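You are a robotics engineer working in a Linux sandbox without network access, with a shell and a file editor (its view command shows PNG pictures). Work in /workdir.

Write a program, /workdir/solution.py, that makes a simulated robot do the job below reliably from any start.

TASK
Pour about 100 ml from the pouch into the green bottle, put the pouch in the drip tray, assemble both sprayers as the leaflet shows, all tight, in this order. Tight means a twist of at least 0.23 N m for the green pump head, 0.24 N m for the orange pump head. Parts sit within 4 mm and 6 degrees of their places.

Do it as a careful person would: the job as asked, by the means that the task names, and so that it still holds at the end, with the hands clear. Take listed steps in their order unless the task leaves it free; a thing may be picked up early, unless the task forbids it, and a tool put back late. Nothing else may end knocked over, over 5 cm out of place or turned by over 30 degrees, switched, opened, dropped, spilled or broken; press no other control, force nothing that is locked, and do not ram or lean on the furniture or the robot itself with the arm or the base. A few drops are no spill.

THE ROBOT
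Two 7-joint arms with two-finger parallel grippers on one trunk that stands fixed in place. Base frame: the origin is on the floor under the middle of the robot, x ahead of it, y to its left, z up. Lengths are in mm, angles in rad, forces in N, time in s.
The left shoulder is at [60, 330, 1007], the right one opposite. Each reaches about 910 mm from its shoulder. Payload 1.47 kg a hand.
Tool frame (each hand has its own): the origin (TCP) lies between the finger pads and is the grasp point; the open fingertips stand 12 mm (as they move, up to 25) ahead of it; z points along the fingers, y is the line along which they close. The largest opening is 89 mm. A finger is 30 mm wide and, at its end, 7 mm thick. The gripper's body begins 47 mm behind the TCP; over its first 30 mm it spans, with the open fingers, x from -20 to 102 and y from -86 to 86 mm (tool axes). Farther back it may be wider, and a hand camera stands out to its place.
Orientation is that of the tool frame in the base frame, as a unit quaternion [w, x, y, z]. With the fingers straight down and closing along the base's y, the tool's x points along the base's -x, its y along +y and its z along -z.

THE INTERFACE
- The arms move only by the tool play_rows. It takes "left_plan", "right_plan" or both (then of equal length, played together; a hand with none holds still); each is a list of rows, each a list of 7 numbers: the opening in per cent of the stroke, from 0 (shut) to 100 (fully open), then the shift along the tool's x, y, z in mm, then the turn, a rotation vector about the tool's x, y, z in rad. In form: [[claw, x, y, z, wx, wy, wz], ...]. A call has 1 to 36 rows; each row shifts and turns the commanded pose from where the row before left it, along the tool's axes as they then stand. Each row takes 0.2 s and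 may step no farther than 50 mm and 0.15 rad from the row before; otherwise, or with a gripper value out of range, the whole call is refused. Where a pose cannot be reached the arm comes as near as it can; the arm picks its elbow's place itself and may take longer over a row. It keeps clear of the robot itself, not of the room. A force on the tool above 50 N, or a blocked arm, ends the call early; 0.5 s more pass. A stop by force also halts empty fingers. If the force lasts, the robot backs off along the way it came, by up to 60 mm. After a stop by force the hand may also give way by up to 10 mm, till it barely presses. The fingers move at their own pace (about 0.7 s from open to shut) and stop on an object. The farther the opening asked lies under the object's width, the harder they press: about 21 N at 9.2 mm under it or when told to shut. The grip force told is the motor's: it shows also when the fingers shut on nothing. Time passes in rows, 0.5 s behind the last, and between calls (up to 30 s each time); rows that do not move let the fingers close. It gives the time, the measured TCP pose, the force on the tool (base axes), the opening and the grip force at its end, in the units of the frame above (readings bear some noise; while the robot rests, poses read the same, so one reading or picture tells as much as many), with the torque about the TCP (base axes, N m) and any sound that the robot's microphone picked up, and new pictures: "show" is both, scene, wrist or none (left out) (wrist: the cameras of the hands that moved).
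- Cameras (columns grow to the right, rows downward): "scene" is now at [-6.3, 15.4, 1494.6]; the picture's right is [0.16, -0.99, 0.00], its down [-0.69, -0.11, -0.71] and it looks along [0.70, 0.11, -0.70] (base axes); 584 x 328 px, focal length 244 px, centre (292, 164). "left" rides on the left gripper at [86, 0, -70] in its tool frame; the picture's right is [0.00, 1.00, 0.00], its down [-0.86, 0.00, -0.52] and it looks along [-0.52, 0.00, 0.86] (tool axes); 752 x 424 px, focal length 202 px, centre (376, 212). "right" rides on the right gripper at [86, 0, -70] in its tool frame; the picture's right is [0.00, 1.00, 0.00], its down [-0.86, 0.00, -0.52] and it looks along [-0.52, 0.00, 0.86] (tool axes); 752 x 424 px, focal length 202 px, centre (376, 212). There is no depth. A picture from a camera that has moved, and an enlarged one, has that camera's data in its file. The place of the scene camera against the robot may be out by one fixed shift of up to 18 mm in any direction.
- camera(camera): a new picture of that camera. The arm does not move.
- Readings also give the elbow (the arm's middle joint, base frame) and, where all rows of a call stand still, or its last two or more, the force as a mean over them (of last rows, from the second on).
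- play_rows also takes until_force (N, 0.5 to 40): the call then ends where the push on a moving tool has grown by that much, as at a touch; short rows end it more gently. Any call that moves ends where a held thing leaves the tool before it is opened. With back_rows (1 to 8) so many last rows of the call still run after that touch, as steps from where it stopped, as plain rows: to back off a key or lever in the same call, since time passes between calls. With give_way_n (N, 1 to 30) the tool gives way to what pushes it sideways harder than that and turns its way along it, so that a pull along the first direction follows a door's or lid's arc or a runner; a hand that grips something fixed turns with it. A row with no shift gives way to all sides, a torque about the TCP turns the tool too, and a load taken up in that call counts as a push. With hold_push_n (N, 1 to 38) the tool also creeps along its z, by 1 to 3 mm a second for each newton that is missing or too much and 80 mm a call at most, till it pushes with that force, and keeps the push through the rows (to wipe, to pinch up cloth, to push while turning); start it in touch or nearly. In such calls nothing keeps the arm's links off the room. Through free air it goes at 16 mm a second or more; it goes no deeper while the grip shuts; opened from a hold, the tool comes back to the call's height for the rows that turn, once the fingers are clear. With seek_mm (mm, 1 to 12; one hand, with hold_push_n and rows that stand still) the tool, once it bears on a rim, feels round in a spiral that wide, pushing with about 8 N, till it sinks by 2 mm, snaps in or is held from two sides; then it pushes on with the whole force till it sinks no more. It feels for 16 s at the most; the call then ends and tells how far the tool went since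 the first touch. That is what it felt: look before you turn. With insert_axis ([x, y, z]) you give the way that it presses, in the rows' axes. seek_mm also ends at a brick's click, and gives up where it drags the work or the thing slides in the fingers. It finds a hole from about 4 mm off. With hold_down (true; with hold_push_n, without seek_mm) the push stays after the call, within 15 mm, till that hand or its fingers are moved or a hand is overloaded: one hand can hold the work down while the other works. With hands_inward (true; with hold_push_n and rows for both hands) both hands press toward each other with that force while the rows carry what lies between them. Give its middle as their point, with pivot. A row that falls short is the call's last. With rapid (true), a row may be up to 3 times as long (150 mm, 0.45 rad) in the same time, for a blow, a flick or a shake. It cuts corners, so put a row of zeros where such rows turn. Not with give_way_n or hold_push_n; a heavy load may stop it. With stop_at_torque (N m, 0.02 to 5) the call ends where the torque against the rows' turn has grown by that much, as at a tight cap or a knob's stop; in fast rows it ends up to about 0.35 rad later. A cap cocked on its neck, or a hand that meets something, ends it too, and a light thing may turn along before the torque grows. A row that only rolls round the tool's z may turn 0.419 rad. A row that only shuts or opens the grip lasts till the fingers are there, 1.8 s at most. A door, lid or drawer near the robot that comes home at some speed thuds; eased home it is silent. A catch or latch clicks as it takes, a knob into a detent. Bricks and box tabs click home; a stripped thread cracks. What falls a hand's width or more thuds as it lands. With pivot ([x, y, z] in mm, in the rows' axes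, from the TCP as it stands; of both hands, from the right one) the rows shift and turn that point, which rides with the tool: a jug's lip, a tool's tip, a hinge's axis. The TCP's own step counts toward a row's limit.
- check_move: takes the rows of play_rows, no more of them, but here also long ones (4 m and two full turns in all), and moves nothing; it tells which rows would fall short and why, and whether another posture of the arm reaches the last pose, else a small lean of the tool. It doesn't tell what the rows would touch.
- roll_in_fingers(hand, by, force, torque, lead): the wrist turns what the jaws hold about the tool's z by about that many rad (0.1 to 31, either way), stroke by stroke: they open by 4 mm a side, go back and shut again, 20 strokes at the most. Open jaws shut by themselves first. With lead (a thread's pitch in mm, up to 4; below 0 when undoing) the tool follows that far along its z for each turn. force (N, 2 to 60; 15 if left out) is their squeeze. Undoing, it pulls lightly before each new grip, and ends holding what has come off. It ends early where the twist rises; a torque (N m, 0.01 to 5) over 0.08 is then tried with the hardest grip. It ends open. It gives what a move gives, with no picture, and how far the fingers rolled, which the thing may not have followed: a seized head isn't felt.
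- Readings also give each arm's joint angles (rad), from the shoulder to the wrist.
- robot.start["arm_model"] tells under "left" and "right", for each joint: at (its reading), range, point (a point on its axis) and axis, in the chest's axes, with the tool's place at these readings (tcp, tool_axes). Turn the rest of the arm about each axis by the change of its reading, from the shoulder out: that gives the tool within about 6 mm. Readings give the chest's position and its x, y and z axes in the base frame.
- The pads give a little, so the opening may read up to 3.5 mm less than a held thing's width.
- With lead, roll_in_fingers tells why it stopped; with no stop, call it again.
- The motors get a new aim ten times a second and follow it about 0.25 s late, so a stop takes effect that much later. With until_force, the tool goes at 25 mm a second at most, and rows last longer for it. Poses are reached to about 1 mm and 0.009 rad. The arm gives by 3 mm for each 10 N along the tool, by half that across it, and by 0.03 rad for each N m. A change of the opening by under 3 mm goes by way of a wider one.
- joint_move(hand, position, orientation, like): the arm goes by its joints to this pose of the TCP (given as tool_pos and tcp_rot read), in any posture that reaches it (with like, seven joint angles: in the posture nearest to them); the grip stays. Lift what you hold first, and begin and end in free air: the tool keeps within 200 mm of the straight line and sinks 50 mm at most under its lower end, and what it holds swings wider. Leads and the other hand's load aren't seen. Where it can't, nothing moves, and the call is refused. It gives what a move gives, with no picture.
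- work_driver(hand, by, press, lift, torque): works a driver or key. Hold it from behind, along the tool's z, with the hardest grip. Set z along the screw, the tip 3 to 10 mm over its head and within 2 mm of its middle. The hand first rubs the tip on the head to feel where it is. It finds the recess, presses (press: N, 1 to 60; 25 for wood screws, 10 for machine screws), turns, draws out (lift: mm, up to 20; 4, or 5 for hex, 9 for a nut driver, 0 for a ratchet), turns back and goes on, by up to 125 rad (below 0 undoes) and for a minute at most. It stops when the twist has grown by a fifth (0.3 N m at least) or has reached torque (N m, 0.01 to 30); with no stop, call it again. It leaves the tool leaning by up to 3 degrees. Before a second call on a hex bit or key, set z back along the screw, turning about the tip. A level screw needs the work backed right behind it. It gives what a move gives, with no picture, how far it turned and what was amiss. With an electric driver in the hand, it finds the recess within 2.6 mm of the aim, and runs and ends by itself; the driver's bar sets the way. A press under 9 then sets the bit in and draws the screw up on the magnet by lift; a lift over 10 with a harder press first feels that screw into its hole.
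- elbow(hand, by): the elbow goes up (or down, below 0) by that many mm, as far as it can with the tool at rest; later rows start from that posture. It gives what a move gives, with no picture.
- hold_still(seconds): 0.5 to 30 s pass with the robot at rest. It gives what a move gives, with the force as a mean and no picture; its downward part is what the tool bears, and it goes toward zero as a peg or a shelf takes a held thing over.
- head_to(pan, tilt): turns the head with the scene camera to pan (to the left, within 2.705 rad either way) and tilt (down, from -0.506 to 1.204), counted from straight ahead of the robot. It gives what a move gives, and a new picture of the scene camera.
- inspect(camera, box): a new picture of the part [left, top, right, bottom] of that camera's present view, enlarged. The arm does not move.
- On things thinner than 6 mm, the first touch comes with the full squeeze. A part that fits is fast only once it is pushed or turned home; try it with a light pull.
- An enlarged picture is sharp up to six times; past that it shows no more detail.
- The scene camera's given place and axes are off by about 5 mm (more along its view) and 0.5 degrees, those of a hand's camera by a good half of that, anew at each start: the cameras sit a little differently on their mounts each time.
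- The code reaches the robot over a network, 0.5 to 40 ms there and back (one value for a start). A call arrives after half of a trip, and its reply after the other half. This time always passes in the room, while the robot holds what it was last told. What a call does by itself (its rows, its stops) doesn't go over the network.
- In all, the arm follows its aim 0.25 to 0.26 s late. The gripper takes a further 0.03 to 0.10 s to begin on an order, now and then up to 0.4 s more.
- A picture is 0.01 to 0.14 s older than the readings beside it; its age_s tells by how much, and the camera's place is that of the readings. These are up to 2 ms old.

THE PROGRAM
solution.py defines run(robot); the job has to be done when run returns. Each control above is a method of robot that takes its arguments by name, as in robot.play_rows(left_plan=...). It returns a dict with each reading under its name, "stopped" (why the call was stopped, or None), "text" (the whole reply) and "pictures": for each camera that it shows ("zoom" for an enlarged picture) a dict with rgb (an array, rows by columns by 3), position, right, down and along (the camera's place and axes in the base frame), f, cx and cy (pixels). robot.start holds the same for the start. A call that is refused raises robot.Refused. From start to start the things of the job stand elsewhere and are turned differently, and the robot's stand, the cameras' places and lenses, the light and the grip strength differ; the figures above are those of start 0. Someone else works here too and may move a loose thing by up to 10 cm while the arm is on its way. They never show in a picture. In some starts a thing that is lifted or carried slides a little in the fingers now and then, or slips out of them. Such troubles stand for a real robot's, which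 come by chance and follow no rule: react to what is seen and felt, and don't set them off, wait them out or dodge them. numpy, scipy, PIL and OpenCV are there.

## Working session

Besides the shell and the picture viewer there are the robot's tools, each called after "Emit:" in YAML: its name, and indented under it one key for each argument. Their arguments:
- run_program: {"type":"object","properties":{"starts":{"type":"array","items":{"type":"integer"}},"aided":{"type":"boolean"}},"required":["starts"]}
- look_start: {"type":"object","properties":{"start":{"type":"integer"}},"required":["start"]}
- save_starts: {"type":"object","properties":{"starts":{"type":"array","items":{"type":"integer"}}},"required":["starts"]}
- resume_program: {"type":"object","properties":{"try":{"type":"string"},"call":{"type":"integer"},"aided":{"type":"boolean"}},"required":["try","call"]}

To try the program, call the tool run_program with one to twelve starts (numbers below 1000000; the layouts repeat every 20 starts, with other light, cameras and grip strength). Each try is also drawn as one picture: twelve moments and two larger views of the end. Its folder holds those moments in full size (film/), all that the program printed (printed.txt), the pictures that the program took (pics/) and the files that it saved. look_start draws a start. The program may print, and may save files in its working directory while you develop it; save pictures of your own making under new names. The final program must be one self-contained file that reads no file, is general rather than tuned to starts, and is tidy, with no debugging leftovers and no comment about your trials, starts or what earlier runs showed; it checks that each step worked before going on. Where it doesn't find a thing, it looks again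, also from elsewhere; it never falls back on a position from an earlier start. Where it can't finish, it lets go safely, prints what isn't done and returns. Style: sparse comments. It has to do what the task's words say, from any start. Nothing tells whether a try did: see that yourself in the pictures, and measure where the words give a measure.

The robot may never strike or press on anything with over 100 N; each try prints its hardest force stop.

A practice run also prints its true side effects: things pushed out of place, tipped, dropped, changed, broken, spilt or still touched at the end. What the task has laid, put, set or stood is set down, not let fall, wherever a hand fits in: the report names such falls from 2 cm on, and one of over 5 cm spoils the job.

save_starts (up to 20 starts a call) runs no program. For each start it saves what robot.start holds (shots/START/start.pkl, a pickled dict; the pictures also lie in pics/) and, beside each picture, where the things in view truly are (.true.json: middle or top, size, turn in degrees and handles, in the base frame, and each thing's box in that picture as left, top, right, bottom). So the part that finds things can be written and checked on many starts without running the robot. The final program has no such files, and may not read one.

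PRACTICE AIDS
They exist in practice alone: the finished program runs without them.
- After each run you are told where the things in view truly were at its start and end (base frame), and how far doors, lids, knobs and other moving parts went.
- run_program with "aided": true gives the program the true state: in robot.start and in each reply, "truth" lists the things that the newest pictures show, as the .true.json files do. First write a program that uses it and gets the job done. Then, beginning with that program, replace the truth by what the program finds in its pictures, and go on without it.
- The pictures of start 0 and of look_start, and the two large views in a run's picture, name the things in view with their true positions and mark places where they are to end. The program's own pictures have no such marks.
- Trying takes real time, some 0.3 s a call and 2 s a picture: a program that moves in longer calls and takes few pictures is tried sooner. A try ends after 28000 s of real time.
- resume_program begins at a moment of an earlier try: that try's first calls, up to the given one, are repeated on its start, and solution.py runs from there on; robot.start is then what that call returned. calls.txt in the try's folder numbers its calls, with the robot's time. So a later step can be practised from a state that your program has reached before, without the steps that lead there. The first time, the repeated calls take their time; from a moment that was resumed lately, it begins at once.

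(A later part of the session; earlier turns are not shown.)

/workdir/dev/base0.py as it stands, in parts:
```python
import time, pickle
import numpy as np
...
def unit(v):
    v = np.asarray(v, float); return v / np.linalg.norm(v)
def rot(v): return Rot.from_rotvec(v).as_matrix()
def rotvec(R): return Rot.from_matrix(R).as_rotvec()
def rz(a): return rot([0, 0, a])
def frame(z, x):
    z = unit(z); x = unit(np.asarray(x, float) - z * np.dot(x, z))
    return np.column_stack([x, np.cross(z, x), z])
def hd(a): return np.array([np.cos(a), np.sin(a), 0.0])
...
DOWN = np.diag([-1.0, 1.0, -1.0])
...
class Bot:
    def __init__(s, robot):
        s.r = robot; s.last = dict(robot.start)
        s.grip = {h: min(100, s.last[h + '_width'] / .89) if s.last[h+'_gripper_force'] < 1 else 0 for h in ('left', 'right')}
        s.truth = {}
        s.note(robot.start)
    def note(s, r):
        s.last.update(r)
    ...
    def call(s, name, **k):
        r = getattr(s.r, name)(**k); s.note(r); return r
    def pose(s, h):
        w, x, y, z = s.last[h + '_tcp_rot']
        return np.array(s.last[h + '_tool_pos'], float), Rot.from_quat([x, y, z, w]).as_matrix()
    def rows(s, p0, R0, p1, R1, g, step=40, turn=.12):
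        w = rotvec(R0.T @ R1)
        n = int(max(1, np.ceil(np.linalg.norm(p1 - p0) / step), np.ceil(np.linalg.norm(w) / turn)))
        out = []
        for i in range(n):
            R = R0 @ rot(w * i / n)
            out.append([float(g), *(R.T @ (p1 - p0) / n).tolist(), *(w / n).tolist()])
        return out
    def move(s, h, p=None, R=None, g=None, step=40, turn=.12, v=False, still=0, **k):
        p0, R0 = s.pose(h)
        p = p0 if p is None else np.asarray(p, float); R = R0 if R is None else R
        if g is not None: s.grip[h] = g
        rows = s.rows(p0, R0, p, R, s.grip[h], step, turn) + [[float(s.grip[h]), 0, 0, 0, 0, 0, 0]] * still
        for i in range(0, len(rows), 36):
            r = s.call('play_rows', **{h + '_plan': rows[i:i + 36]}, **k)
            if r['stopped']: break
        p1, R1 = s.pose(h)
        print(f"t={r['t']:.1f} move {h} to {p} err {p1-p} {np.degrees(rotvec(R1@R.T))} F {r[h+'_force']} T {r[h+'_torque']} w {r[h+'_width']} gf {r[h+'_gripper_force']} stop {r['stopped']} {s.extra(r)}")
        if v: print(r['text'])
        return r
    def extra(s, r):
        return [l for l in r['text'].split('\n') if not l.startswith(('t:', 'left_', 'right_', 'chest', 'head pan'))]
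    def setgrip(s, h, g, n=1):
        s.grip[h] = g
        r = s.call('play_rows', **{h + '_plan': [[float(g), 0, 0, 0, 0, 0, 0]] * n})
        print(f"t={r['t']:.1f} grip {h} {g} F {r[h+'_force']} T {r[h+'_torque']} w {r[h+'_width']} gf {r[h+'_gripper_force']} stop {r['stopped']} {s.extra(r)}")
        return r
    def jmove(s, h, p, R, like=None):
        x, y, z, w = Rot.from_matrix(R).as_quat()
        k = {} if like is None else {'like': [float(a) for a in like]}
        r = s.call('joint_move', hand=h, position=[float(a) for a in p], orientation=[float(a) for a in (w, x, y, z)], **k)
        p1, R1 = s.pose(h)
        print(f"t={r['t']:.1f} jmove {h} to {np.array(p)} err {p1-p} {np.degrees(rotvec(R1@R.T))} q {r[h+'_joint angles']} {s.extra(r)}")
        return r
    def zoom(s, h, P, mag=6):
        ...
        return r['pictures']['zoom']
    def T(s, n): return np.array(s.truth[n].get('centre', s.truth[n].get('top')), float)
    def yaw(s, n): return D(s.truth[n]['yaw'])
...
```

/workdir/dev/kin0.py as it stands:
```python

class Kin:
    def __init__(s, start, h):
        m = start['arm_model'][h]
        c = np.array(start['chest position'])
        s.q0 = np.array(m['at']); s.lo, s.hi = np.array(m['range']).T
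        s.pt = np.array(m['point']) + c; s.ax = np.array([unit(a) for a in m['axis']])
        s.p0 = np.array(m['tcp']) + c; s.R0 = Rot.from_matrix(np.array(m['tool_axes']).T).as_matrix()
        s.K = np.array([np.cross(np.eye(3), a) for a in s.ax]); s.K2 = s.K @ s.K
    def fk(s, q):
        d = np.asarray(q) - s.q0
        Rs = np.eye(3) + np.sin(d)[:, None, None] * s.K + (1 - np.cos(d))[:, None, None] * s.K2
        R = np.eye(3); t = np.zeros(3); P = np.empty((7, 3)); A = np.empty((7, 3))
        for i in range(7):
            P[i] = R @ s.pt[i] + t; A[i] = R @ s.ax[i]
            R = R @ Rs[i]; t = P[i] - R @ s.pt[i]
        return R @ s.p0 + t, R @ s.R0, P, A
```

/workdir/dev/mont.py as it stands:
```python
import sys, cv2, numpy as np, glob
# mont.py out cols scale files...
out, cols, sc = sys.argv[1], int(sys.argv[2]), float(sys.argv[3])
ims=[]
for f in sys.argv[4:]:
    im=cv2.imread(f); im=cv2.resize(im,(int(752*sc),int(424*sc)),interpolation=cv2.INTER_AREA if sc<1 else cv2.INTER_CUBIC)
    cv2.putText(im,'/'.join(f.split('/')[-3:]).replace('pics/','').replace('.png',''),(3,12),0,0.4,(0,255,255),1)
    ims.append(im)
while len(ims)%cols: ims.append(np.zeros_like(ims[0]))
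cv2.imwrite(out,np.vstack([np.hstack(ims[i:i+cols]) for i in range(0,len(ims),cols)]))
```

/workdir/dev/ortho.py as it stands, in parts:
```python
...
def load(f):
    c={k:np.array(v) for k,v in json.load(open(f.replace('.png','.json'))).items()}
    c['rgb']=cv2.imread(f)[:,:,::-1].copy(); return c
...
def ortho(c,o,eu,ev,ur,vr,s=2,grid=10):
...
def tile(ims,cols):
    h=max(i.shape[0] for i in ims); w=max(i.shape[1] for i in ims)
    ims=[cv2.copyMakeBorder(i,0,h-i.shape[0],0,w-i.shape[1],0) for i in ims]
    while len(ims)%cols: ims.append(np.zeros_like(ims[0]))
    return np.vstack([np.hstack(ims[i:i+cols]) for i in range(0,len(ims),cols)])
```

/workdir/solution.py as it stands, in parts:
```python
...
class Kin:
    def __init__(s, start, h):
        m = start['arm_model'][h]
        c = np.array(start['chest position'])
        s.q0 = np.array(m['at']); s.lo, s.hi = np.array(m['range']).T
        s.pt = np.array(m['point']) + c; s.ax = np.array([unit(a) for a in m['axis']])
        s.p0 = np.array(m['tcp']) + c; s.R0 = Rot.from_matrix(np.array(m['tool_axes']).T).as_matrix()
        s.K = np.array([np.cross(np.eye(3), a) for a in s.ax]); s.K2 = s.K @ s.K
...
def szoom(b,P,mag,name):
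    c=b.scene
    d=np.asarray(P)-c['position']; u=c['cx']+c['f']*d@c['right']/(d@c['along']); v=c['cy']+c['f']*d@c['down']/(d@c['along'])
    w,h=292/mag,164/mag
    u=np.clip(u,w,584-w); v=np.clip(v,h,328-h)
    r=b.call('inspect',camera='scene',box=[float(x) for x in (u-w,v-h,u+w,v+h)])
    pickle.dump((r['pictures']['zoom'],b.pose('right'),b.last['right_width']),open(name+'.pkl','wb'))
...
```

View /workdir/tmp/a.png

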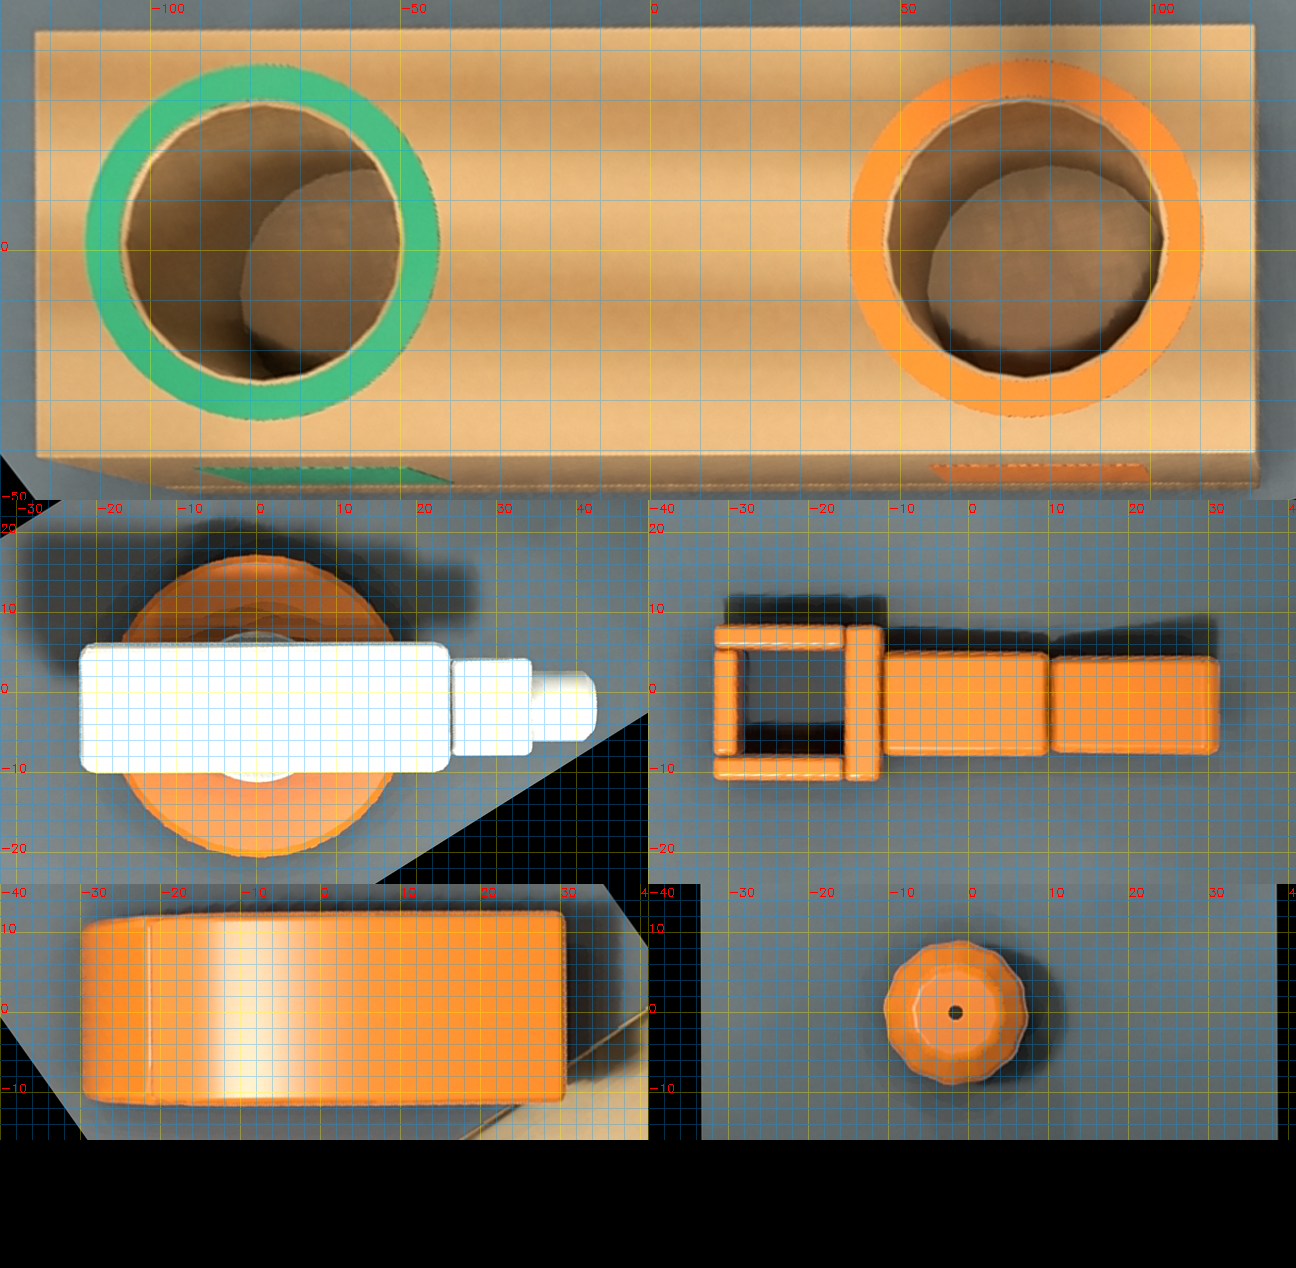

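```bash
cd /workdir/dev; python3 - <<'E'
s=open('base0.py').read()
s=s.replace("'chest', 'head pan'))]","'chest', 'head pan','left joints allow','right joints allow'))]")
s=s.replace("    def T(s, n)","""    def szoom(b,P,mag=6):
        if not hasattr(b,'scene'): b.scene=b.call('camera',camera='scene')['pictures']['scene']
        c=b.scene
        d=np.asarray(P)-c['position']; u=c['cx']+c['f']*d@c['right']/(d@c['along']); v=c['cy']+c['f']*d@c['down']/(d@c['along'])
        w,h=292/mag,164/mag
        u=np.clip(u,w,584-w); v=np.clip(v,h,328-h)
        return b.call('inspect',camera='scene',box=[float(x) for x in (u-w,v-h,u+w,v+h)])['pictures']['zoom']
    def show(s,*ns):
        for n in ns: print('   ',n,{k:v for k,v in s.truth[n].items() if k not in('name','size')})
    def fine(s,h,p,R,**k):
        s.move(h,p,R,still=2,**k); s.move(h,p,R,still=1)
    def weigh(s,T=3):
        r=s.call('hold_still',seconds=T); print('mean',r['left_mean force'],r['right_mean force'],r['left_torque'],r['right_torque'],s.extra(r)); return r
    def T(s, n)""")
open('base0.py','w').write(s)
E
cat > e3.py <<'E'
def run(robot):
    b = Bot(robot); h='right'
    b.scene=robot.start['pictures']['scene']
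    B=b.T('orange bottle'); H=b.T('bottle holder')+75*hd(b.yaw('bottle holder'))
    R=rz(-.3)@DOWN
    b.move('left',[420,200,1000],DOWN)
    b.move('left',[480,100,900],frame([1,-.9,-1],Z-[1,-.9,0]*np.array(3)))
    b.move(h,[B[0],B[1],1000],R,g=65)
    b.fine(h,[B[0],B[1],940],R)
    b.fine(h,[B[0],B[1],906],R)
    b.setgrip(h,0)
    b.zoom(h,[B[0],B[1],880],3)
    b.move(h,[B[0],B[1],975],R,step=25)
    b.weigh(10)
    b.move(h,[H[0]-50,H[1]-100,975],R,step=25)
    b.fine(h,[H[0],H[1],955],R,step=25)
    b.zoom(h,[H[0],H[1],800],4); b.show('orange bottle')
    b.zoom('left',[H[0],H[1],880],3)
    b.move(h,[H[0],H[1],900],R,step=4,until_force=8,still=3)
    b.weigh(1)
    b.zoom(h,[H[0],H[1],800],4); b.show('orange bottle','bottle holder')
    b.move(h,[H[0],H[1],895],R,step=2,until_force=25,still=3)
    b.weigh(1)
    b.zoom(h,[H[0],H[1],800],4); b.show('orange bottle','bottle holder')
    b.move(h,None,R@rz(.5),turn=.05,stop_at_torque=.3)
    b.zoom(h,[H[0],H[1],800],4); b.show('orange bottle','bottle holder')
    b.setgrip(h,65)
    b.move(h,[H[0],H[1],975],R)
    b.zoom(h,[H[0],H[1],900],6); b.show('orange bottle','bottle holder')
    b.zoom('left',[H[0],H[1],880],6)
    T=np.array([710,-244,926.])
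    b.fine(h,T+[0,0,45],R,g=40)
    b.zoom(h,T,6)
    b.fine(h,T+[0,0,14],R)
    b.setgrip(h,0)
    b.zoom(h,T,4)
    b.move(h,T+[0,0,14+160],R,step=15,until_force=6)
    b.szoom(T+[0,0,60],4)
    b.zoom('left',T+[0,0,60],3)
    print(b.last['truth'])
E
cat base0.py kin0.py e3.py > ../solution.py
```

```text
(no output)
```

Emit:
run_program:
  starts: [1]
  aided: true

```text
start 1: the program ran to its end; ended at 58 s after 38 calls; force stops 0; side effects: spray green tube is still touched; picture: runs/006_start1/film.png
truly, at the start (base frame, mm): pouch middle [698.0, 378.0, 874.0], turned 85.0 degrees; green bottle middle [775.0, 120.0, 824.0], turned -78.0 degrees; spray drip top [800.0, 300.0, 753.0], turned -90.0 degrees; bottle holder middle [653.0, 31.0, 768.0], turned -89.0 degrees; dip tube middle [710.0, -244.0, 848.0], turned -90.0 degrees; orange bottle middle [607.0, -307.0, 824.0], turned 68.0 degrees; dip tube middle [710.0, -296.0, 848.0], turned -90.0 degrees; green pump head middle [571.0, 539.0, 757.0], turned -166.0 degrees; green trigger lever middle [507.0, 71.0, 747.0], turned -95.0 degrees; green nozzle middle [694.0, 270.0, 757.0], turned 97.0 degrees; green sprayer hood middle [581.0, 254.0, 761.0], turned -105.0 degrees; orange pump head middle [641.0, -392.0, 775.0], turned 97.0 degrees; orange trigger lever middle [498.0, 221.0, 747.0], turned 93.0 degrees; orange nozzle middle [577.0, -57.0, 757.0], turned -18.0 degrees; orange sprayer hood middle [499.0, -306.0, 752.0], turned -87.0 degrees
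truly, at the end (base frame, mm): pouch middle [698.0, 378.0, 874.0], turned 85.0 degrees; green bottle middle [775.0, 120.0, 824.0], turned -78.0 degrees; spray drip top [800.0, 300.0, 753.0], turned -90.0 degrees; bottle holder middle [653.0, 31.0, 768.0], turned -89.0 degrees; dip tube middle [707.0, -245.0, 964.0], turned -90.0 degrees; orange bottle middle [655.0, -43.0, 832.0], turned 38.0 degrees; dip tube middle [710.0, -296.0, 848.0], turned -90.0 degrees; green pump head middle [571.0, 539.0, 757.0], turned -166.0 degrees; green trigger lever middle [507.0, 71.0, 747.0], turned -95.0 degrees; green nozzle middle [694.0, 270.0, 757.0], turned 97.0 degrees; green sprayer hood middle [581.0, 254.0, 761.0], turned -105.0 degrees; orange pump head middle [641.0, -392.0, 775.0], turned 97.0 degrees; orange trigger lever middle [498.0, 221.0, 747.0], turned 93.0 degrees; orange nozzle middle [577.0, -57.0, 757.0], turned -18.0 degrees; orange sprayer hood middle [499.0, -306.0, 752.0], turned -87.0 degrees; tube stand middle [710.0, -270.0, 830.0], turned -90.0 degrees
. 1100.] err [ -2.5  -1.5 -43.3] [0.47 0.04 0.05] F [0.3, -0.1, 0.0] T [-0.02, 0.0, -0.01] w 12.8 gf 27.8 stop None ['right hand out of reach, approached as far as the arm can: row 9 (row 9: the arm is stretched; short by 11.0 mm and 0.0 rad)']
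[{'name': 'pouch', 'centre': [698.0, 378.0, 874.0], 'size': [126.0, 56.0, 251.0], 'yaw': 85.0, 'tilt': 0, 'foot_top_z': [749.0, 1000.0]}, {'name': 'green bottle', 'centre': [775.0, 120.0, 824.0], 'size': [52.0, 52.0, 150.0], 'yaw': -78.0, 'tilt': 0, 'foot_top_z': [749.0, 899.0]}, {'name': 'spray drip', 'top': [800.0, 300.0, 753.0], 'size': [174.0, 89.0], 'yaw': -90.0}, {'name': 'bottle holder', 'centre': [653.0, 31.0, 768.0], 'size': [240.0, 84.0, 38.0], 'yaw': -89.0, 'tilt': 0, 'foot_top_z': [749.0, 787.0]}, {'name': 'dip tube', 'centre': [707.0, -245.0, 964.0], 'size': [33.0, 33.0, 156.0], 'yaw': -90.0, 'tilt': 1, 'foot_top_z': [886.0, 1043.0]}, {'name': 'orange bottle', 'centre': [655.0, -43.0, 832.0], 'size': [52.0, 52.0, 150.0], 'yaw': 38.0, 'tilt': 0, 'foot_top_z': [757.0, 907.0]}, {'name': 'dip tube', 'centre': [710.0, -296.0, 848.0], 'size': [33.0, 33.0, 156.0], 'yaw': -90.0, 'tilt': 0, 'foot_top_z': [770.0, 926.0]}, {'name': 'green pump head', 'centre': [571.0, 539.0, 757.0], 'size': [46.0, 42.0, 52.0], 'yaw': -166.0, 'tilt': 111, 'foot_top_z': [728.0, 786.0]}, {'name': 'green trigger lever', 'centre': [507.0, 71.0, 747.0], 'size': [63.0, 19.0, 14.0], 'yaw': -95.0, 'tilt': 0, 'foot_top_z': [740.0, 754.0]}, {'name': 'green nozzle', 'centre': [694.0, 270.0, 757.0], 'size': [18.0, 18.0, 17.0], 'yaw': 97.0, 'tilt': 0, 'foot_top_z': [749.0, 766.0]}, {'name': 'green sprayer hood', 'centre': [581.0, 254.0, 761.0], 'size': [61.0, 23.0, 25.0], 'yaw': -105.0, 'tilt': 0, 'foot_top_z': [749.0, 773.0]}, {'name': 'orange pump head', 'centre': [641.0, -392.0, 775.0], 'size': [46.0, 42.0, 52.0], 'yaw': 97.0, 'tilt': 0, 'foot_top_z': [749.0, 801.0]}, {'name': 'orange trigger lever', 'centre': [498.0, 221.0, 747.0], 'size': [63.0, 19.0, 14.0], 'yaw': 93.0, 'tilt': 0, 'foot_top_z':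 [740.0, 754.0]}, {'name': 'orange nozzle', 'centre': [577.0, -57.0, 757.0], 'size': [18.0, 18.0, 17.0], 'yaw': -18.0, 'tilt': 0, 'foot_top_z': [749.0, 766.0]}, {'name': 'orange sprayer hood', 'centre': [499.0, -306.0, 752.0], 'size': [61.0, 23.0, 25.0], 'yaw': -87.0, 'tilt': 0, 'foot_top_z': [740.0, 764.0]}, {'name': 'tube stand', 'centre': [710.0, -270.0, 830.0], 'size': [96.0, 64.0, 162.0], 'yaw': -90.0, 'tilt': 0, 'foot_top_z': [749.0, 911.0]}]
```

```bash
cd /workdir; cat > last.sh <<'E'
ls -d /workdir/runs/* | tail -1
E
d=$(sh last.sh); cut -c1-330 $d/printed.txt; tail -1 $d/calls.txt; python3 dev/mont.py tmp/a.png 3 .66 $d/pics/*zoom.png
```

```text
t=1.7 move left to [ 420.  200. 1000.] err [-0.7  0.8 -0.2] [0.11 0.23 0.  ] F [-0.5, -0.5, 0.4] T [0.03, 0.0, 0.02] w 88.7 gf 0.0 stop None []
t=4.3 move left to [480. 100. 900.] err [ 0.6 -1.3  1.2] [-0.01 -0.13 -0.12] F [0.2, -0.2, -0.7] T [0.02, 0.01, 0.0] w 88.7 gf 0.1 stop None []
t=6.6 move right to [ 607. -307. 1000.] err [ 0.4 -1.2  0.4] [-0.11  0.02  0.17] F [0.1, -0.1, 0.4] T [-0.01, 0.02, 0.02] w 58.0 gf 0.2 stop None []
t=7.9 move right to [ 607. -307.  940.] err [-1.1  0.9 -1.4] [-0.13 -0.1  -0.42] F [-0.3, 0.9, 0.4] T [0.01, -0.02, -0.02] w 58.0 gf 0.1 stop None []
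t=8.8 move right to [ 607. -307.  940.] err [0.  0.  0.7] [ 0.45 -0.07  0.17] F [0.1, 0.1, 0.8] T [0.03, 0.03, 0.0] w 58.0 gf 0.0 stop None []
t=9.9 move right to [ 607. -307.  906.] err [ 0.6  0.  -0.8] [-0.21  0.15  0.05] F [-0.9, -0.5, 1.0] T [-0.01, 0.01, 0.0] w 58.0 gf 0.1 stop None []
t=10.8 move right to [ 607. -307.  906.] err [0.7 0.  0.3] [-0.21  0.15  0.05] F [-0.3, 0.1, -0.8] T [-0.02, 0.03, -0.02] w 58.0 gf 0.0 stop None []
t=12.5 grip right 0 F [-0.5, 0.9, 0.3] T [-0.02, 0.0, 0.02] w 33.6 gf 27.3 stop None []
t=13.8 move right to [ 607. -307.  975.] err [-0.6  0.3  0.7] [-0.13 -0.1   0.05] F [0.0, -0.1, 0.1] T [0.01, 0.02, 0.02] w 33.6 gf 27.5 stop None []
mean [-0.01, -0.05, 0.03] [-0.02, 0.0, -0.26] [0.03, -0.03, -0.03] [0.0, -0.04, 0.01] []
t=26.2 move right to [ 604.31 -143.99  975.  ] err [ 0.09 -1.41  2.1 ] [ 0.34 -0.05 -0.06] F [0.9, -1.1, -0.6] T [0.0, 0.0, 0.02] w 33.6 gf 27.6 stop None []
t=28.1 move right to [654.31 -43.99 955.  ] err [-0.01  1.39 -0.4 ] [ 0.24  0.08 -0.06] F [-0.5, -0.6, 0.4] T [0.03, 0.0, -0.03] w 33.6 gf 27.5 stop None []
t=29.0 move right to [654.31 -43.99 955.  ] err [-0.31  0.39  0.3 ] [-0.34  0.05  0.05] F [0.4, -0.1, -0.3] T [-0.02, -0.02, 0.01] w 33.6 gf 27.9 stop None []
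    orange bottle {'centre': [654.0, -44.0, 873.0], 'yaw': 67.0, 'tilt': 0, 'foot_top_z': [798.0, 948.0]}
t=32.3 move right to [654.31 -43.99 900.  ] err [ 1.09 -0.61 14.6 ] [-0.24 -0.08  0.05] F [0.6, -0.9, 0.4] T [-0.01, 0.01, 0.03] w 33.6 gf 27.7 stop stopped in row 13 (right hand): the force on the tool changed by as much as was asked; the commanded pose now lies on the row's line, as far along as the tool got ["stopped in row 1
mean [0.14, 0.02, -0.33] [0.11, -0.06, 0.41] [0.03, 0.04, -0.01] [0.03, -0.01, 0.01] []
    orange bottle {'centre': [653.0, -45.0, 832.0], 'yaw': 67.0, 'tilt': 0, 'foot_top_z': [757.0, 907.0]}
    bottle holder {'centre': [653.0, 31.0, 768.0], 'yaw': -89.0, 'tilt': 0, 'foot_top_z': [749.0, 787.0]}
t=36.9 move right to [654.31 -43.99 895.  ] err [ 2.59  0.29 16.2 ] [ 0.32 -0.97 -0.06] F [-2.0, -2.1, 19.4] T [-0.2, 0.08, -0.05] w 33.6 gf 27.5 stop None []
mean [0.1, -0.11, 0.06] [-2.66, -1.75, 19.81] [-0.03, -0.03, 0.0] [-0.18, 0.12, 0.06] []
    orange bottle {'centre': [656.0, -43.0, 832.0], 'yaw': 65.0, 'tilt': 1, 'foot_top_z': [757.0, 907.0]}
    bottle holder {'centre': [653.0, 31.0, 768.0], 'yaw': -89.0, 'tilt': 0, 'foot_top_z': [749.0, 787.0]}
t=43.0 move right to [656.9 -43.6 911.1] err [ 0.   0.2 -0.6] [0.24 0.27 0.81] F [-2.6, -1.9, 19.4] T [-0.09, 0.02, 0.13] w 33.6 gf 28.2 stop None []
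    orange bottle {'centre': [656.0, -43.0, 832.0], 'yaw': 38.0, 'tilt': 0, 'foot_top_z': [757.0, 907.0]}
    bottle holder {'centre': [653.0, 31.0, 768.0], 'yaw': -89.0, 'tilt': 0, 'foot_top_z': [749.0, 787.0]}
t=44.5 grip right 65 F [-0.1, -0.2, -0.4] T [-0.02, 0.02, 0.01] w 57.8 gf 0.0 stop None []
t=46.1 move right to [654.31 -43.99 975.  ] err [ -2.31  -0.01 -15.6 ] [-0.14  0.6  -0.42] F [0.1, 0.4, 0.4] T [-0.05, -0.01, -0.01] w 57.8 gf 0.0 stop None []
    orange bottle {'centre': [655.0, -43.0, 832.0], 'yaw': 38.0, 'tilt': 0, 'foot_top_z': [757.0, 907.0]}
    bottle holder {'centre': [653.0, 31.0, 768.0], 'yaw': -89.0, 'tilt': 0, 'foot_top_z': [749.0, 787.0]}
t=48.2 move right to [ 710. -244.  971.] err [-1.2 -0.5  0.6] [-0.1   0.13 -0.42] F [-0.1, 0.2, 0.1] T [-0.03, -0.02, 0.02] w 35.4 gf 0.1 stop None []
t=49.1 move right to [ 710. -244.  971.] err [ 0.3  0.2 -0.4] [-0.1   0.13  0.17] F [0.6, 0.0, 0.5] T [0.02, 0.03, 0.02] w 35.4 gf 0.1 stop None []
t=50.3 move right to [ 710. -244.  940.] err [0.1 0.5 0. ] [-0.07 -0.45  0.17] F [-0.2, -0.6, -0.4] T [0.01, 0.0, -0.03] w 35.4 gf 0.1 stop None []
t=51.2 move right to [ 710. -244.  940.] err [0.2 0.3 0.5] [-0.11  0.02  0.17] F [-0.3, 0.0, -0.2] T [-0.01, 0.01, 0.02] w 35.4 gf 0.0 stop None []
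t=52.3 grip right 0 F [0.0, 0.0, 0.2] T [-0.03, -0.01, -0.01] w 12.8 gf 28.0 stop None []
t=57.6 move right to [ 710. -244. 1100.] err [ -2.5  -1.5 -43.3] [0.47 0.04 0.05] F [0.3, -0.1, 0.0] T [-0.02, 0.0, -0.01] w 12.8 gf 27.8 stop None ['right hand out of reach, approached as far as the arm can: row 9 (row 9: the arm is stretched; short by 11.0 mm and 0.0 rad)']
[{'name': 'pouch', 'centre': [698.0, 378.0, 874.0], 'size': [126.0, 56.0, 251.0], 'yaw': 85.0, 'tilt': 0, 'foot_top_z': [749.0, 1000.0]}, {'name': 'green bottle', 'centre': [775.0, 120.0, 824.0], 'size': [52.0, 52.0, 150.0], 'yaw': -78.0, 'tilt': 0, 'foot_top_z': [749.0, 899.0]}, {'name': 'spray drip', 'top': [800.0, 300.0, 753.
38 57.6 s inspect
```

View /workdir/tmp/a.png

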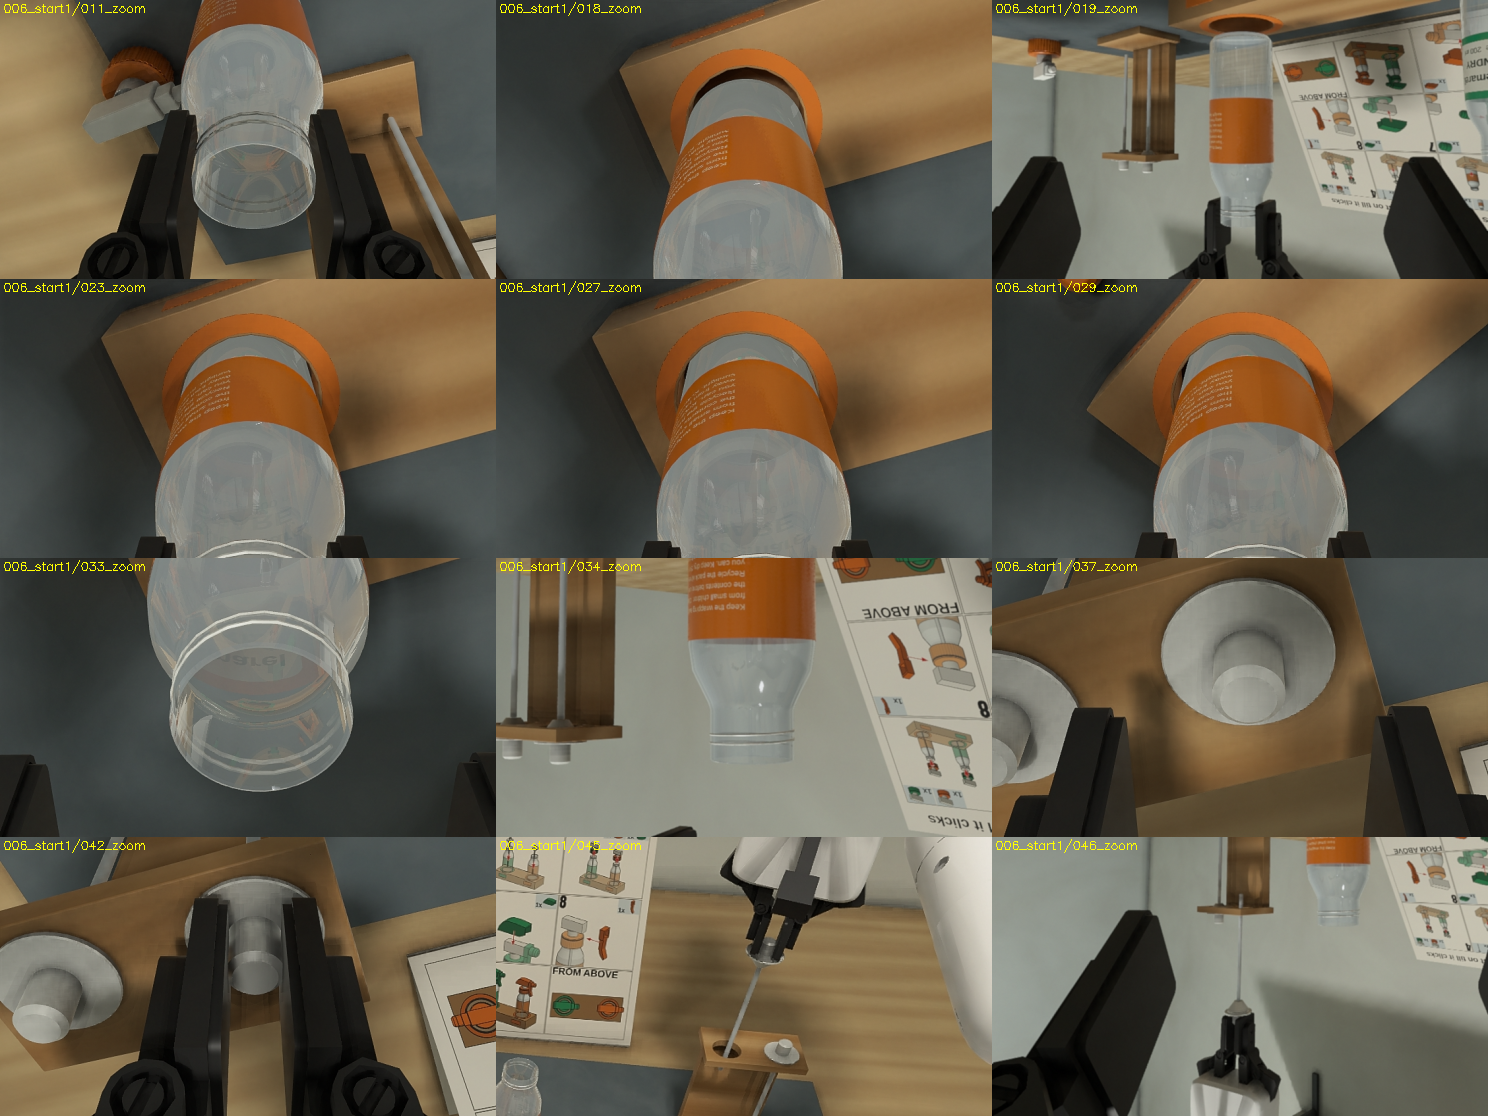

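```bash
cd /workdir/dev; python3 - <<'E'
s=open('base0.py').read()
s=s.replace("        s.truth = {}\n","        s.truth = {}\n        s.cmd={h:s.pose(h) for h in ('left','right')}\n")
s=s.replace("        p0, R0 = s.pose(h)\n        p = p0","        p0, R0 = s.cmd[h]\n        p = p0")
s=s.replace("""        p1, R1 = s.pose(h)
        print(f"t={r['t']:.1f} move""","""        p1, R1 = s.pose(h)
        s.cmd[h]=(p1,R1) if r['stopped'] or 'out of reach' in r['text'] or 'hold_push_n' in k else (p,R)
        print(f"t={r['t']:.1f} move""")
s=s.replace("""        p1, R1 = s.pose(h)
        print(f"t={r['t']:.1f} jmove""","""        p1, R1 = s.pose(h); s.cmd[h]=(np.array(p,float),R)
        print(f"t={r['t']:.1f} jmove""")
s=s.replace(" stop {r['stopped']} {s.extra(r)}"," {s.extra(r)}")
s=s.replace("s.move(h,p,R,still=2,**k); s.move(h,p,R,still=1)","s.move(h,p,R,still=2,**k)")
s=s.replace("import time, pickle","import time, pickle, builtins\n_log=open('log.txt','w')\ndef print(*a): builtins.print(*a,file=_log,flush=True)")
open('base0.py','w').write(s)
E
cat > e4.py <<'E'
def run(robot):
    b = Bot(robot); h='left'
    print(time.time())
    b.scene=robot.start['pictures']['scene']
    P=b.T('pouch'); d=hd(b.yaw('pouch'))
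    b.move(h,[430,P[1],950],rot([0,-.3,0])@DOWN)
    b.zoom(h,P,1.6)
    R=frame(d,Z)
    b.move(h,[480,P[1]+200,1000],rot([0,-.3,0])@DOWN)
    b.szoom(P,4)
    G=P-30*d; G[2]=845
    b.jmove(h,G-140*d+80*Z,R)
    b.zoom(h,P,1.2)
    b.move(h,G-100*d,R)
    b.move(h,G,R,step=15)
    for g in (60,50,40,30,20,0):
        b.setgrip(h,g)
    b.szoom(P,4); b.show('pouch')
    b.move(h,G+40*Z,R,step=10)
    b.weigh(10)
    b.szoom(P+40*Z,4); b.show('pouch')
    b.call('camera',camera=h)
    b.move(h,G,R,step=10)
    b.setgrip(h,100)
    b.move(h,G-100*d,R)
    h='right'
    H=b.T('bottle holder'); a=hd(b.yaw('bottle holder'))
    if a[1]>0: a=-a
    # end wall
    G=H+a*111; G[2]=787+6
    R=frame(-Z+.45*np.cross(Z,a),-np.cross(Z,a))
    b.move(h,[450,-150,1000],R,g=45)
    b.move(h,G+200*Z-[100,0,0],R)
    b.move(h,G+60*Z,R)
    b.move(h,G,R,step=10,until_force=8)
    b.setgrip(h,0)
    b.move(h,G+[-20,0,0],R,step=5)
    b.move(h,G+[-20,0,30],R,step=5)
    b.weigh(3)
    b.szoom(H,4); b.show('bottle holder')
    b.move(h,G+[-80,0,30],R,step=5)
    b.move(h,G+[-80,0,0],R,step=5)
    b.setgrip(h,45)
    b.move(h,G+[-80,0,100],R)
    print(time.time())
E
cat base0.py kin0.py e4.py > ../solution.py
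```

```text
(no output)
```

Emit:
run_program:
  starts: [9,6,18]
  aided: true

```text
start 9: the program crashed; ended at 4 s after 5 calls; force stops 0; side effects: none; picture: runs/007_start9/film.png
truly, at the start (base frame, mm): pouch middle [661.0, 316.0, 874.0], turned -93.0 degrees; green bottle middle [694.0, 208.0, 824.0], turned -90.0 degrees; bottle holder middle [814.0, -60.0, 768.0], turned 94.0 degrees; dip tube middle [715.0, -246.0, 848.0], turned -90.0 degrees; orange bottle middle [656.0, -367.0, 824.0], turned -25.0 degrees; dip tube middle [715.0, -298.0, 848.0], turned -90.0 degrees; green pump head middle [537.0, 253.0, 775.0], turned 44.0 degrees; green trigger lever middle [615.0, -188.0, 756.0], turned -133.0 degrees; green nozzle middle [666.0, 26.0, 757.0], turned 2.0 degrees; green sprayer hood middle [683.0, 135.0, 761.0], turned -100.0 degrees; orange pump head middle [695.0, -39.0, 775.0], turned 109.0 degrees; orange trigger lever middle [592.0, 17.0, 756.0], turned -88.0 degrees; orange nozzle middle [510.0, -139.0, 748.0], turned -168.0 degrees; orange sprayer hood middle [535.0, -226.0, 761.0], turned -16.0 degrees
truly, at the end (base frame, mm): pouch middle [661.0, 316.0, 874.0], turned -93.0 degrees; green bottle middle [694.0, 208.0, 824.0], turned -90.0 degrees; bottle holder middle [814.0, -60.0, 768.0], turned 94.0 degrees; dip tube middle [715.0, -246.0, 848.0], turned -90.0 degrees; orange bottle middle [656.0, -367.0, 824.0], turned -25.0 degrees; dip tube middle [715.0, -298.0, 848.0], turned -90.0 degrees; green pump head middle [537.0, 253.0, 775.0], turned 44.0 degrees; green trigger lever middle [615.0, -188.0, 756.0], turned -133.0 degrees; green nozzle middle [666.0, 26.0, 757.0], turned 2.0 degrees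; green sprayer hood middle [683.0, 135.0, 761.0], turned -100.0 degrees; orange pump head middle [695.0, -39.0, 775.0], turned 109.0 degrees; orange trigger lever middle [592.0, 17.0, 756.0], turned -88.0 degrees; orange nozzle middle [510.0, -139.0, 748.0], turned -168.0 degrees; orange sprayer hood middle [535.0, -226.0, 761.0], turned -16.0 degrees
Traceback (most recent call last):
  File "solution.py", line 137, in run
    b.jmove(h,G-140*d+80*Z,R)
    ~~~~~~~^^^^^^^^^^^^^^^^^^
  File "solution.py", line 73, in jmove
    r = s.call('joint_move', hand=h, position=[float(a) for a in p], orientation=[float(a) for a in (w, x, y, z)], **k)
  File "solution.py", line 38, in call
    r = getattr(s.r, name)(**k); s.note(r); return r
Refused: it found no way there; nothing moved

start 6: the program crashed; ended at 4 s after 5 calls; force stops 0; side effects: none; picture: runs/007_start6/film.png
truly, at the start (base frame, mm): pouch middle [697.0, 390.0, 874.0], turned -91.0 degrees; green bottle middle [533.0, 216.0, 824.0], turned -116.0 degrees; spray drip top [789.0, 215.0, 753.0], turned 89.0 degrees; bottle holder middle [689.0, -23.0, 768.0], turned -90.0 degrees; dip tube middle [709.0, -297.0, 848.0], turned -90.0 degrees; orange bottle middle [731.0, -436.0, 824.0], turned -24.0 degrees; dip tube middle [709.0, -349.0, 848.0], turned -90.0 degrees; green pump head middle [504.0, -13.0, 771.0], turned 16.0 degrees; green trigger lever middle [791.0, -39.0, 756.0], turned -75.0 degrees; green nozzle middle [550.0, 447.0, 748.0], turned 26.0 degrees; green sprayer hood middle [596.0, 45.0, 761.0], turned 81.0 degrees; orange pump head middle [680.0, -207.0, 775.0], turned -116.0 degrees; orange trigger lever middle [807.0, -265.0, 756.0], turned 120.0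 degrees; orange nozzle middle [669.0, -426.0, 757.0], turned -76.0 degrees; orange sprayer hood middle [543.0, -469.0, 760.0], turned 140.0 degrees
truly, at the end (base frame, mm): pouch middle [697.0, 390.0, 874.0], turned -91.0 degrees; green bottle middle [533.0, 216.0, 824.0], turned -116.0 degrees; spray drip top [789.0, 215.0, 753.0], turned 89.0 degrees; bottle holder middle [689.0, -23.0, 768.0], turned -90.0 degrees; dip tube middle [709.0, -297.0, 848.0], turned -90.0 degrees; orange bottle middle [731.0, -436.0, 824.0], turned -24.0 degrees; dip tube middle [709.0, -349.0, 848.0], turned -90.0 degrees; green pump head middle [504.0, -13.0, 771.0], turned 16.0 degrees; green trigger lever middle [791.0, -39.0, 756.0], turned -75.0 degrees; green nozzle middle [550.0, 447.0, 748.0], turned 26.0 degrees; green sprayer hood middle [596.0, 45.0, 761.0], turned 81.0 degrees; orange pump head middle [680.0, -207.0, 775.0], turned -116.0 degrees; orange trigger lever middle [807.0, -265.0, 756.0], turned 120.0 degrees; orange nozzle middle [669.0, -426.0, 757.0], turned -76.0 degrees; orange sprayer hood middle [543.0, -469.0, 760.0], turned 140.0 degrees
Traceback (most recent call last):
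  File "solution.py", line 137, in run
    b.jmove(h,G-140*d+80*Z,R)
    ~~~~~~~^^^^^^^^^^^^^^^^^^
  File "solution.py", line 73, in jmove
    r = s.call('joint_move', hand=h, position=[float(a) for a in p], orientation=[float(a) for a in (w, x, y, z)], **k)
  File "solution.py", line 38, in call
    r = getattr(s.r, name)(**k); s.note(r); return r
Refused: it found no way there; nothing moved

start 18: the program crashed; ended at 4 s after 5 calls; force stops 0; side effects: none; picture: runs/007_start18/film.png
truly, at the start (base frame, mm): pouch middle [689.0, 353.0, 874.0], turned -100.0 degrees; green bottle middle [679.0, 223.0, 824.0], turned 87.0 degrees; spray drip top [802.0, 198.0, 753.0], turned 92.0 degrees; bottle holder middle [690.0, 30.0, 768.0], turned -90.0 degrees; dip tube middle [710.0, -244.0, 848.0], turned -90.0 degrees; orange bottle middle [784.0, 8.0, 824.0], turned 160.0 degrees; dip tube middle [710.0, -296.0, 848.0], turned -90.0 degrees; green pump head middle [586.0, 130.0, 775.0], turned -52.0 degrees; green trigger lever middle [504.0, 148.0, 750.0], turned 117.0 degrees; green nozzle middle [488.0, 45.0, 748.0], turned -63.0 degrees; green sprayer hood middle [595.0, 244.0, 761.0], turned -59.0 degrees; orange pump head middle [619.0, -166.0, 775.0], turned 154.0 degrees; orange trigger lever middle [731.0, -141.0, 756.0], turned -74.0 degrees; orange nozzle middle [485.0, -93.0, 748.0], turned 105.0 degrees; orange sprayer hood middle [740.0, -388.0, 761.0], turned 133.0 degrees
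truly, at the end (base frame, mm): pouch middle [689.0, 353.0, 874.0], turned -100.0 degrees; green bottle middle [679.0, 223.0, 824.0], turned 87.0 degrees; spray drip top [802.0, 198.0, 753.0], turned 92.0 degrees; bottle holder middle [690.0, 30.0, 768.0], turned -90.0 degrees; dip tube middle [710.0, -244.0, 848.0], turned -90.0 degrees; orange bottle middle [784.0, 8.0, 824.0], turned 160.0 degrees; dip tube middle [710.0, -296.0, 848.0], turned -90.0 degrees; green pump head middle [586.0, 130.0, 775.0], turned -52.0 degrees; green trigger lever middle [504.0, 148.0, 750.0], turned 117.0 degrees; green nozzle middle [488.0, 45.0, 748.0], turned -63.0 degrees; green sprayer hood middle [595.0, 244.0, 761.0], turned -59.0 degrees; orange pump head middle [619.0, -166.0, 775.0], turned 154.0 degrees; orange trigger lever middle [731.0, -141.0, 756.0], turned -74.0 degrees; orange nozzle middle [485.0, -93.0, 748.0], turned 105.0 degrees; orange sprayer hood middle [740.0, -388.0, 761.0], turned 133.0 degrees
Traceback (most recent call last):
  File "solution.py", line 137, in run
    b.jmove(h,G-140*d+80*Z,R)
    ~~~~~~~^^^^^^^^^^^^^^^^^^
  File "solution.py", line 73, in jmove
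    r = s.call('joint_move', hand=h, position=[float(a) for a in p], orientation=[float(a) for a in (w, x, y, z)], **k)
  File "solution.py", line 38, in call
    r = getattr(s.r, name)(**k); s.note(r); return r
Refused: it found no way there; nothing moved
```

```bash
cd /workdir; for d in $(ls -d runs/* | tail -3); do echo $d; head -1 $d/log.txt; tail -1 $d/log.txt; done; cut -c1-250 runs/*start9/log.txt; tail -12 runs/*start18/log.txt | cut -c1-250
```

```text
runs/007_start18
1797946859.418943
t=4.1 move left to [ 480.  553. 1000.] err [1.9 0.7 3.2] [-0.23 -0.06 -0.03] F [0.1, -0.5, 0.1] T [0.01, 0.01, -0.02] w 88.9 gf 0.1 []
runs/007_start6
1797946859.6679606
t=4.2 move left to [ 480.  590. 1000.] err [ 0.6 -0.5 -1.9] [-0.19  0.05 -0.26] F [0.1, 0.3, 0.0] T [0.06, 0.02, 0.05] w 89.0 gf 0.0 []
runs/007_start9
1797946861.4277387
t=4.2 move left to [ 480.  516. 1000.] err [ 0.1  1.2 -0.6] [-0.11 -0.06 -0.02] F [-0.2, -1.2, 0.6] T [0.04, 0.01, 0.03] w 88.9 gf 0.1 []
1797946861.4277387
t=2.4 move left to [430. 316. 950.] err [-0.3 -0.7  1.6] [-0.24  0.28  0.08] F [-0.3, 0.9, -0.7] T [-0.05, 0.0, -0.02] w 88.9 gf 0.0 []
t=4.2 move left to [ 480.  516. 1000.] err [ 0.1  1.2 -0.6] [-0.11 -0.06 -0.02] F [-0.2, -1.2, 0.6] T [0.04, 0.01, 0.03] w 88.9 gf 0.1 []
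1797946859.418943
t=2.4 move left to [430. 353. 950.] err [-5.5 -1.3  2.9] [-0.13  0.05  0.1 ] F [0.1, -0.7, 0.2] T [0.1, -0.02, 0.05] w 88.9 gf 0.1 []
t=4.1 move left to [ 480.  553. 1000.] err [1.9 0.7 3.2] [-0.23 -0.06 -0.03] F [0.1, -0.5, 0.1] T [0.01, 0.01, -0.02] w 88.9 gf 0.1 []
```

```bash
cd /workdir/dev; cat > kin0.py <<'E'

def cross(a, b):
    return np.stack([a[..., 1] * b[..., 2] - a[..., 2] * b[..., 1],
                     a[..., 2] * b[..., 0] - a[..., 0] * b[..., 2],
                     a[..., 0] * b[..., 1] - a[..., 1] * b[..., 0]], -1)
class Kin:
    def __init__(s, start, h):
        m = start['arm_model'][h]
        c = np.array(start['chest position'])
        s.sg = 1 if h=='right' else -1
        s.q0 = np.array(m['at']); s.lo, s.hi = np.array(m['range']).T
        s.pt = np.array(m['point']) + c; s.ax = np.array([unit(a) for a in m['axis']])
        s.p0 = np.array(m['tcp']) + c; s.R0 = Rot.from_matrix(np.array(m['tool_axes']).T).as_matrix()
        s.K = np.array([np.cross(np.eye(3), a) for a in s.ax]); s.K2 = s.K @ s.K
    def fk(s, q):
        d = np.asarray(q) - s.q0
        Rs = np.eye(3) + np.sin(d)[..., None, None] * s.K + (1 - np.cos(d))[..., None, None] * s.K2
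        R = np.eye(3); t = np.zeros(3); P = np.empty(d.shape+(3,)); A = np.empty_like(P)
        for i in range(7):
            P[...,i,:] = R @ s.pt[i] + t; A[...,i,:] = R @ s.ax[i]
            R = R @ Rs[...,i,:,:]; t = P[...,i,:] - R @ s.pt[i]
        return R @ s.p0 + t, R @ s.R0, P, A
    def ik(s,q,p,R,n=3,L=300.,w=np.ones(7),lam=1e-4):
        q=np.array(q,float)
        for _ in range(n):
            p1,R1,P,A=s.fk(q)
            e=np.concatenate([(p-p1)/L,rotvec(R@np.swapaxes(R1,-1,-2))],-1)
            JT=np.concatenate([cross(A,p1[...,None,:]-P)/L,A],-1)*w[:,None]
            dq=(JT@np.linalg.solve(np.swapaxes(JT,-1,-2)@JT+lam*np.eye(6),e[...,None]))[...,0]*w
            q=np.clip(q+dq/np.maximum(1,np.abs(dq).max(-1,keepdims=True)/.3),s.lo,s.hi)
        return q,np.linalg.norm(e,axis=-1)*L
    def postures(s,p,R):
        d=p-247*R[:,2]-s.pt[0]; az=s.sg*np.arctan2(d[1],d[0])
        seeds=np.array([[az,.5,0,1.8,a,b,c] for a,b in ((0,1),(1.5,1),(-1.5,1),(0,-.6)) for c in (-2,0,2)])
        q,e=s.ik(seeds,p,R,40)
        q=q[e<.5]
        c=(np.abs(q[:,[4,6]])**2).sum(1)+4*q[:,2]**2
        return q[np.argsort(c)]
E
cat > e5.py <<'E'
def run(robot):
    b = Bot(robot)
    K={h:Kin(robot.start,h) for h in ('left','right')}
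    rng=np.random.default_rng(int(robot.start['left_tool_pos'][1]))
    data=[]
    b.move('left',[400,500,1150],DOWN)
    h='right'
    while len(data)<28:
        p=np.array([rng.uniform(450,780),rng.uniform(-500,50),rng.uniform(1020,1100)])
        az=rng.uniform(-.8,1.7); tl=rng.uniform(0,1.57)
        R=rz(az)@rot([0,-tl,0])@np.diag([1.,-1,-1])@rz(rng.uniform(-1,1)*(1.57-tl))
        Q=K[h].postures(p,R)
        if not len(Q): continue
        q0=np.array(b.last[h+'_joint angles']); c0=b.cmd[h]; t0=b.last['t']; w0=time.time()
        if len(data)%4==0:
            try: r=b.jmove(h,p,R,Q[0])
            except robot.Refused as e: print(e,Q[0]); continue
            print('   like',Q[0])
        else:
            r=b.move(h,p,R,step=45,turn=.14,still=len(data)%4-1)
            q=q0; w=rotvec(R@c0[1].T)
            for f in np.linspace(0,1,30): q,e=K[h].ik(q,c0[0]+f*(p-c0[0]),rot(w*f)@c0[1])
            print('   pred',q,'diff',np.array(r[h+'_joint angles'])-q, 'rows',len(b.rows(*c0,p,R,0,45,.14)),'dt',round(r['t']-t0,1),'wall',round(time.time()-w0,1))
        data.append((len(data)%4==0,q0,c0,(p,R),np.array(b.last[h+'_joint angles']),r['text']))
    pickle.dump((robot.start,data),open('d.pkl','wb'))
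E
cat base0.py kin0.py e5.py > ../solution.py; python3 -c "
from ortho import *
def hd(a): a=np.radians(a); return np.array([np.cos(a),np.sin(a),0])
ims=[]
for s,P,y in ((9,[661,316,749],-93),(18,[689,353,749],-100)):
    import glob
    for f in sorted(glob.glob(f'../runs/007_start{s}/pics/*zoom.png')):
        ims.append(ortho(load(f),P,hd(y),[0,0,1],(-80,80),(-20,270),2.4))
cv2.imwrite('../tmp/a.png',tile(ims,4))
"
```

```text
(no output)
```

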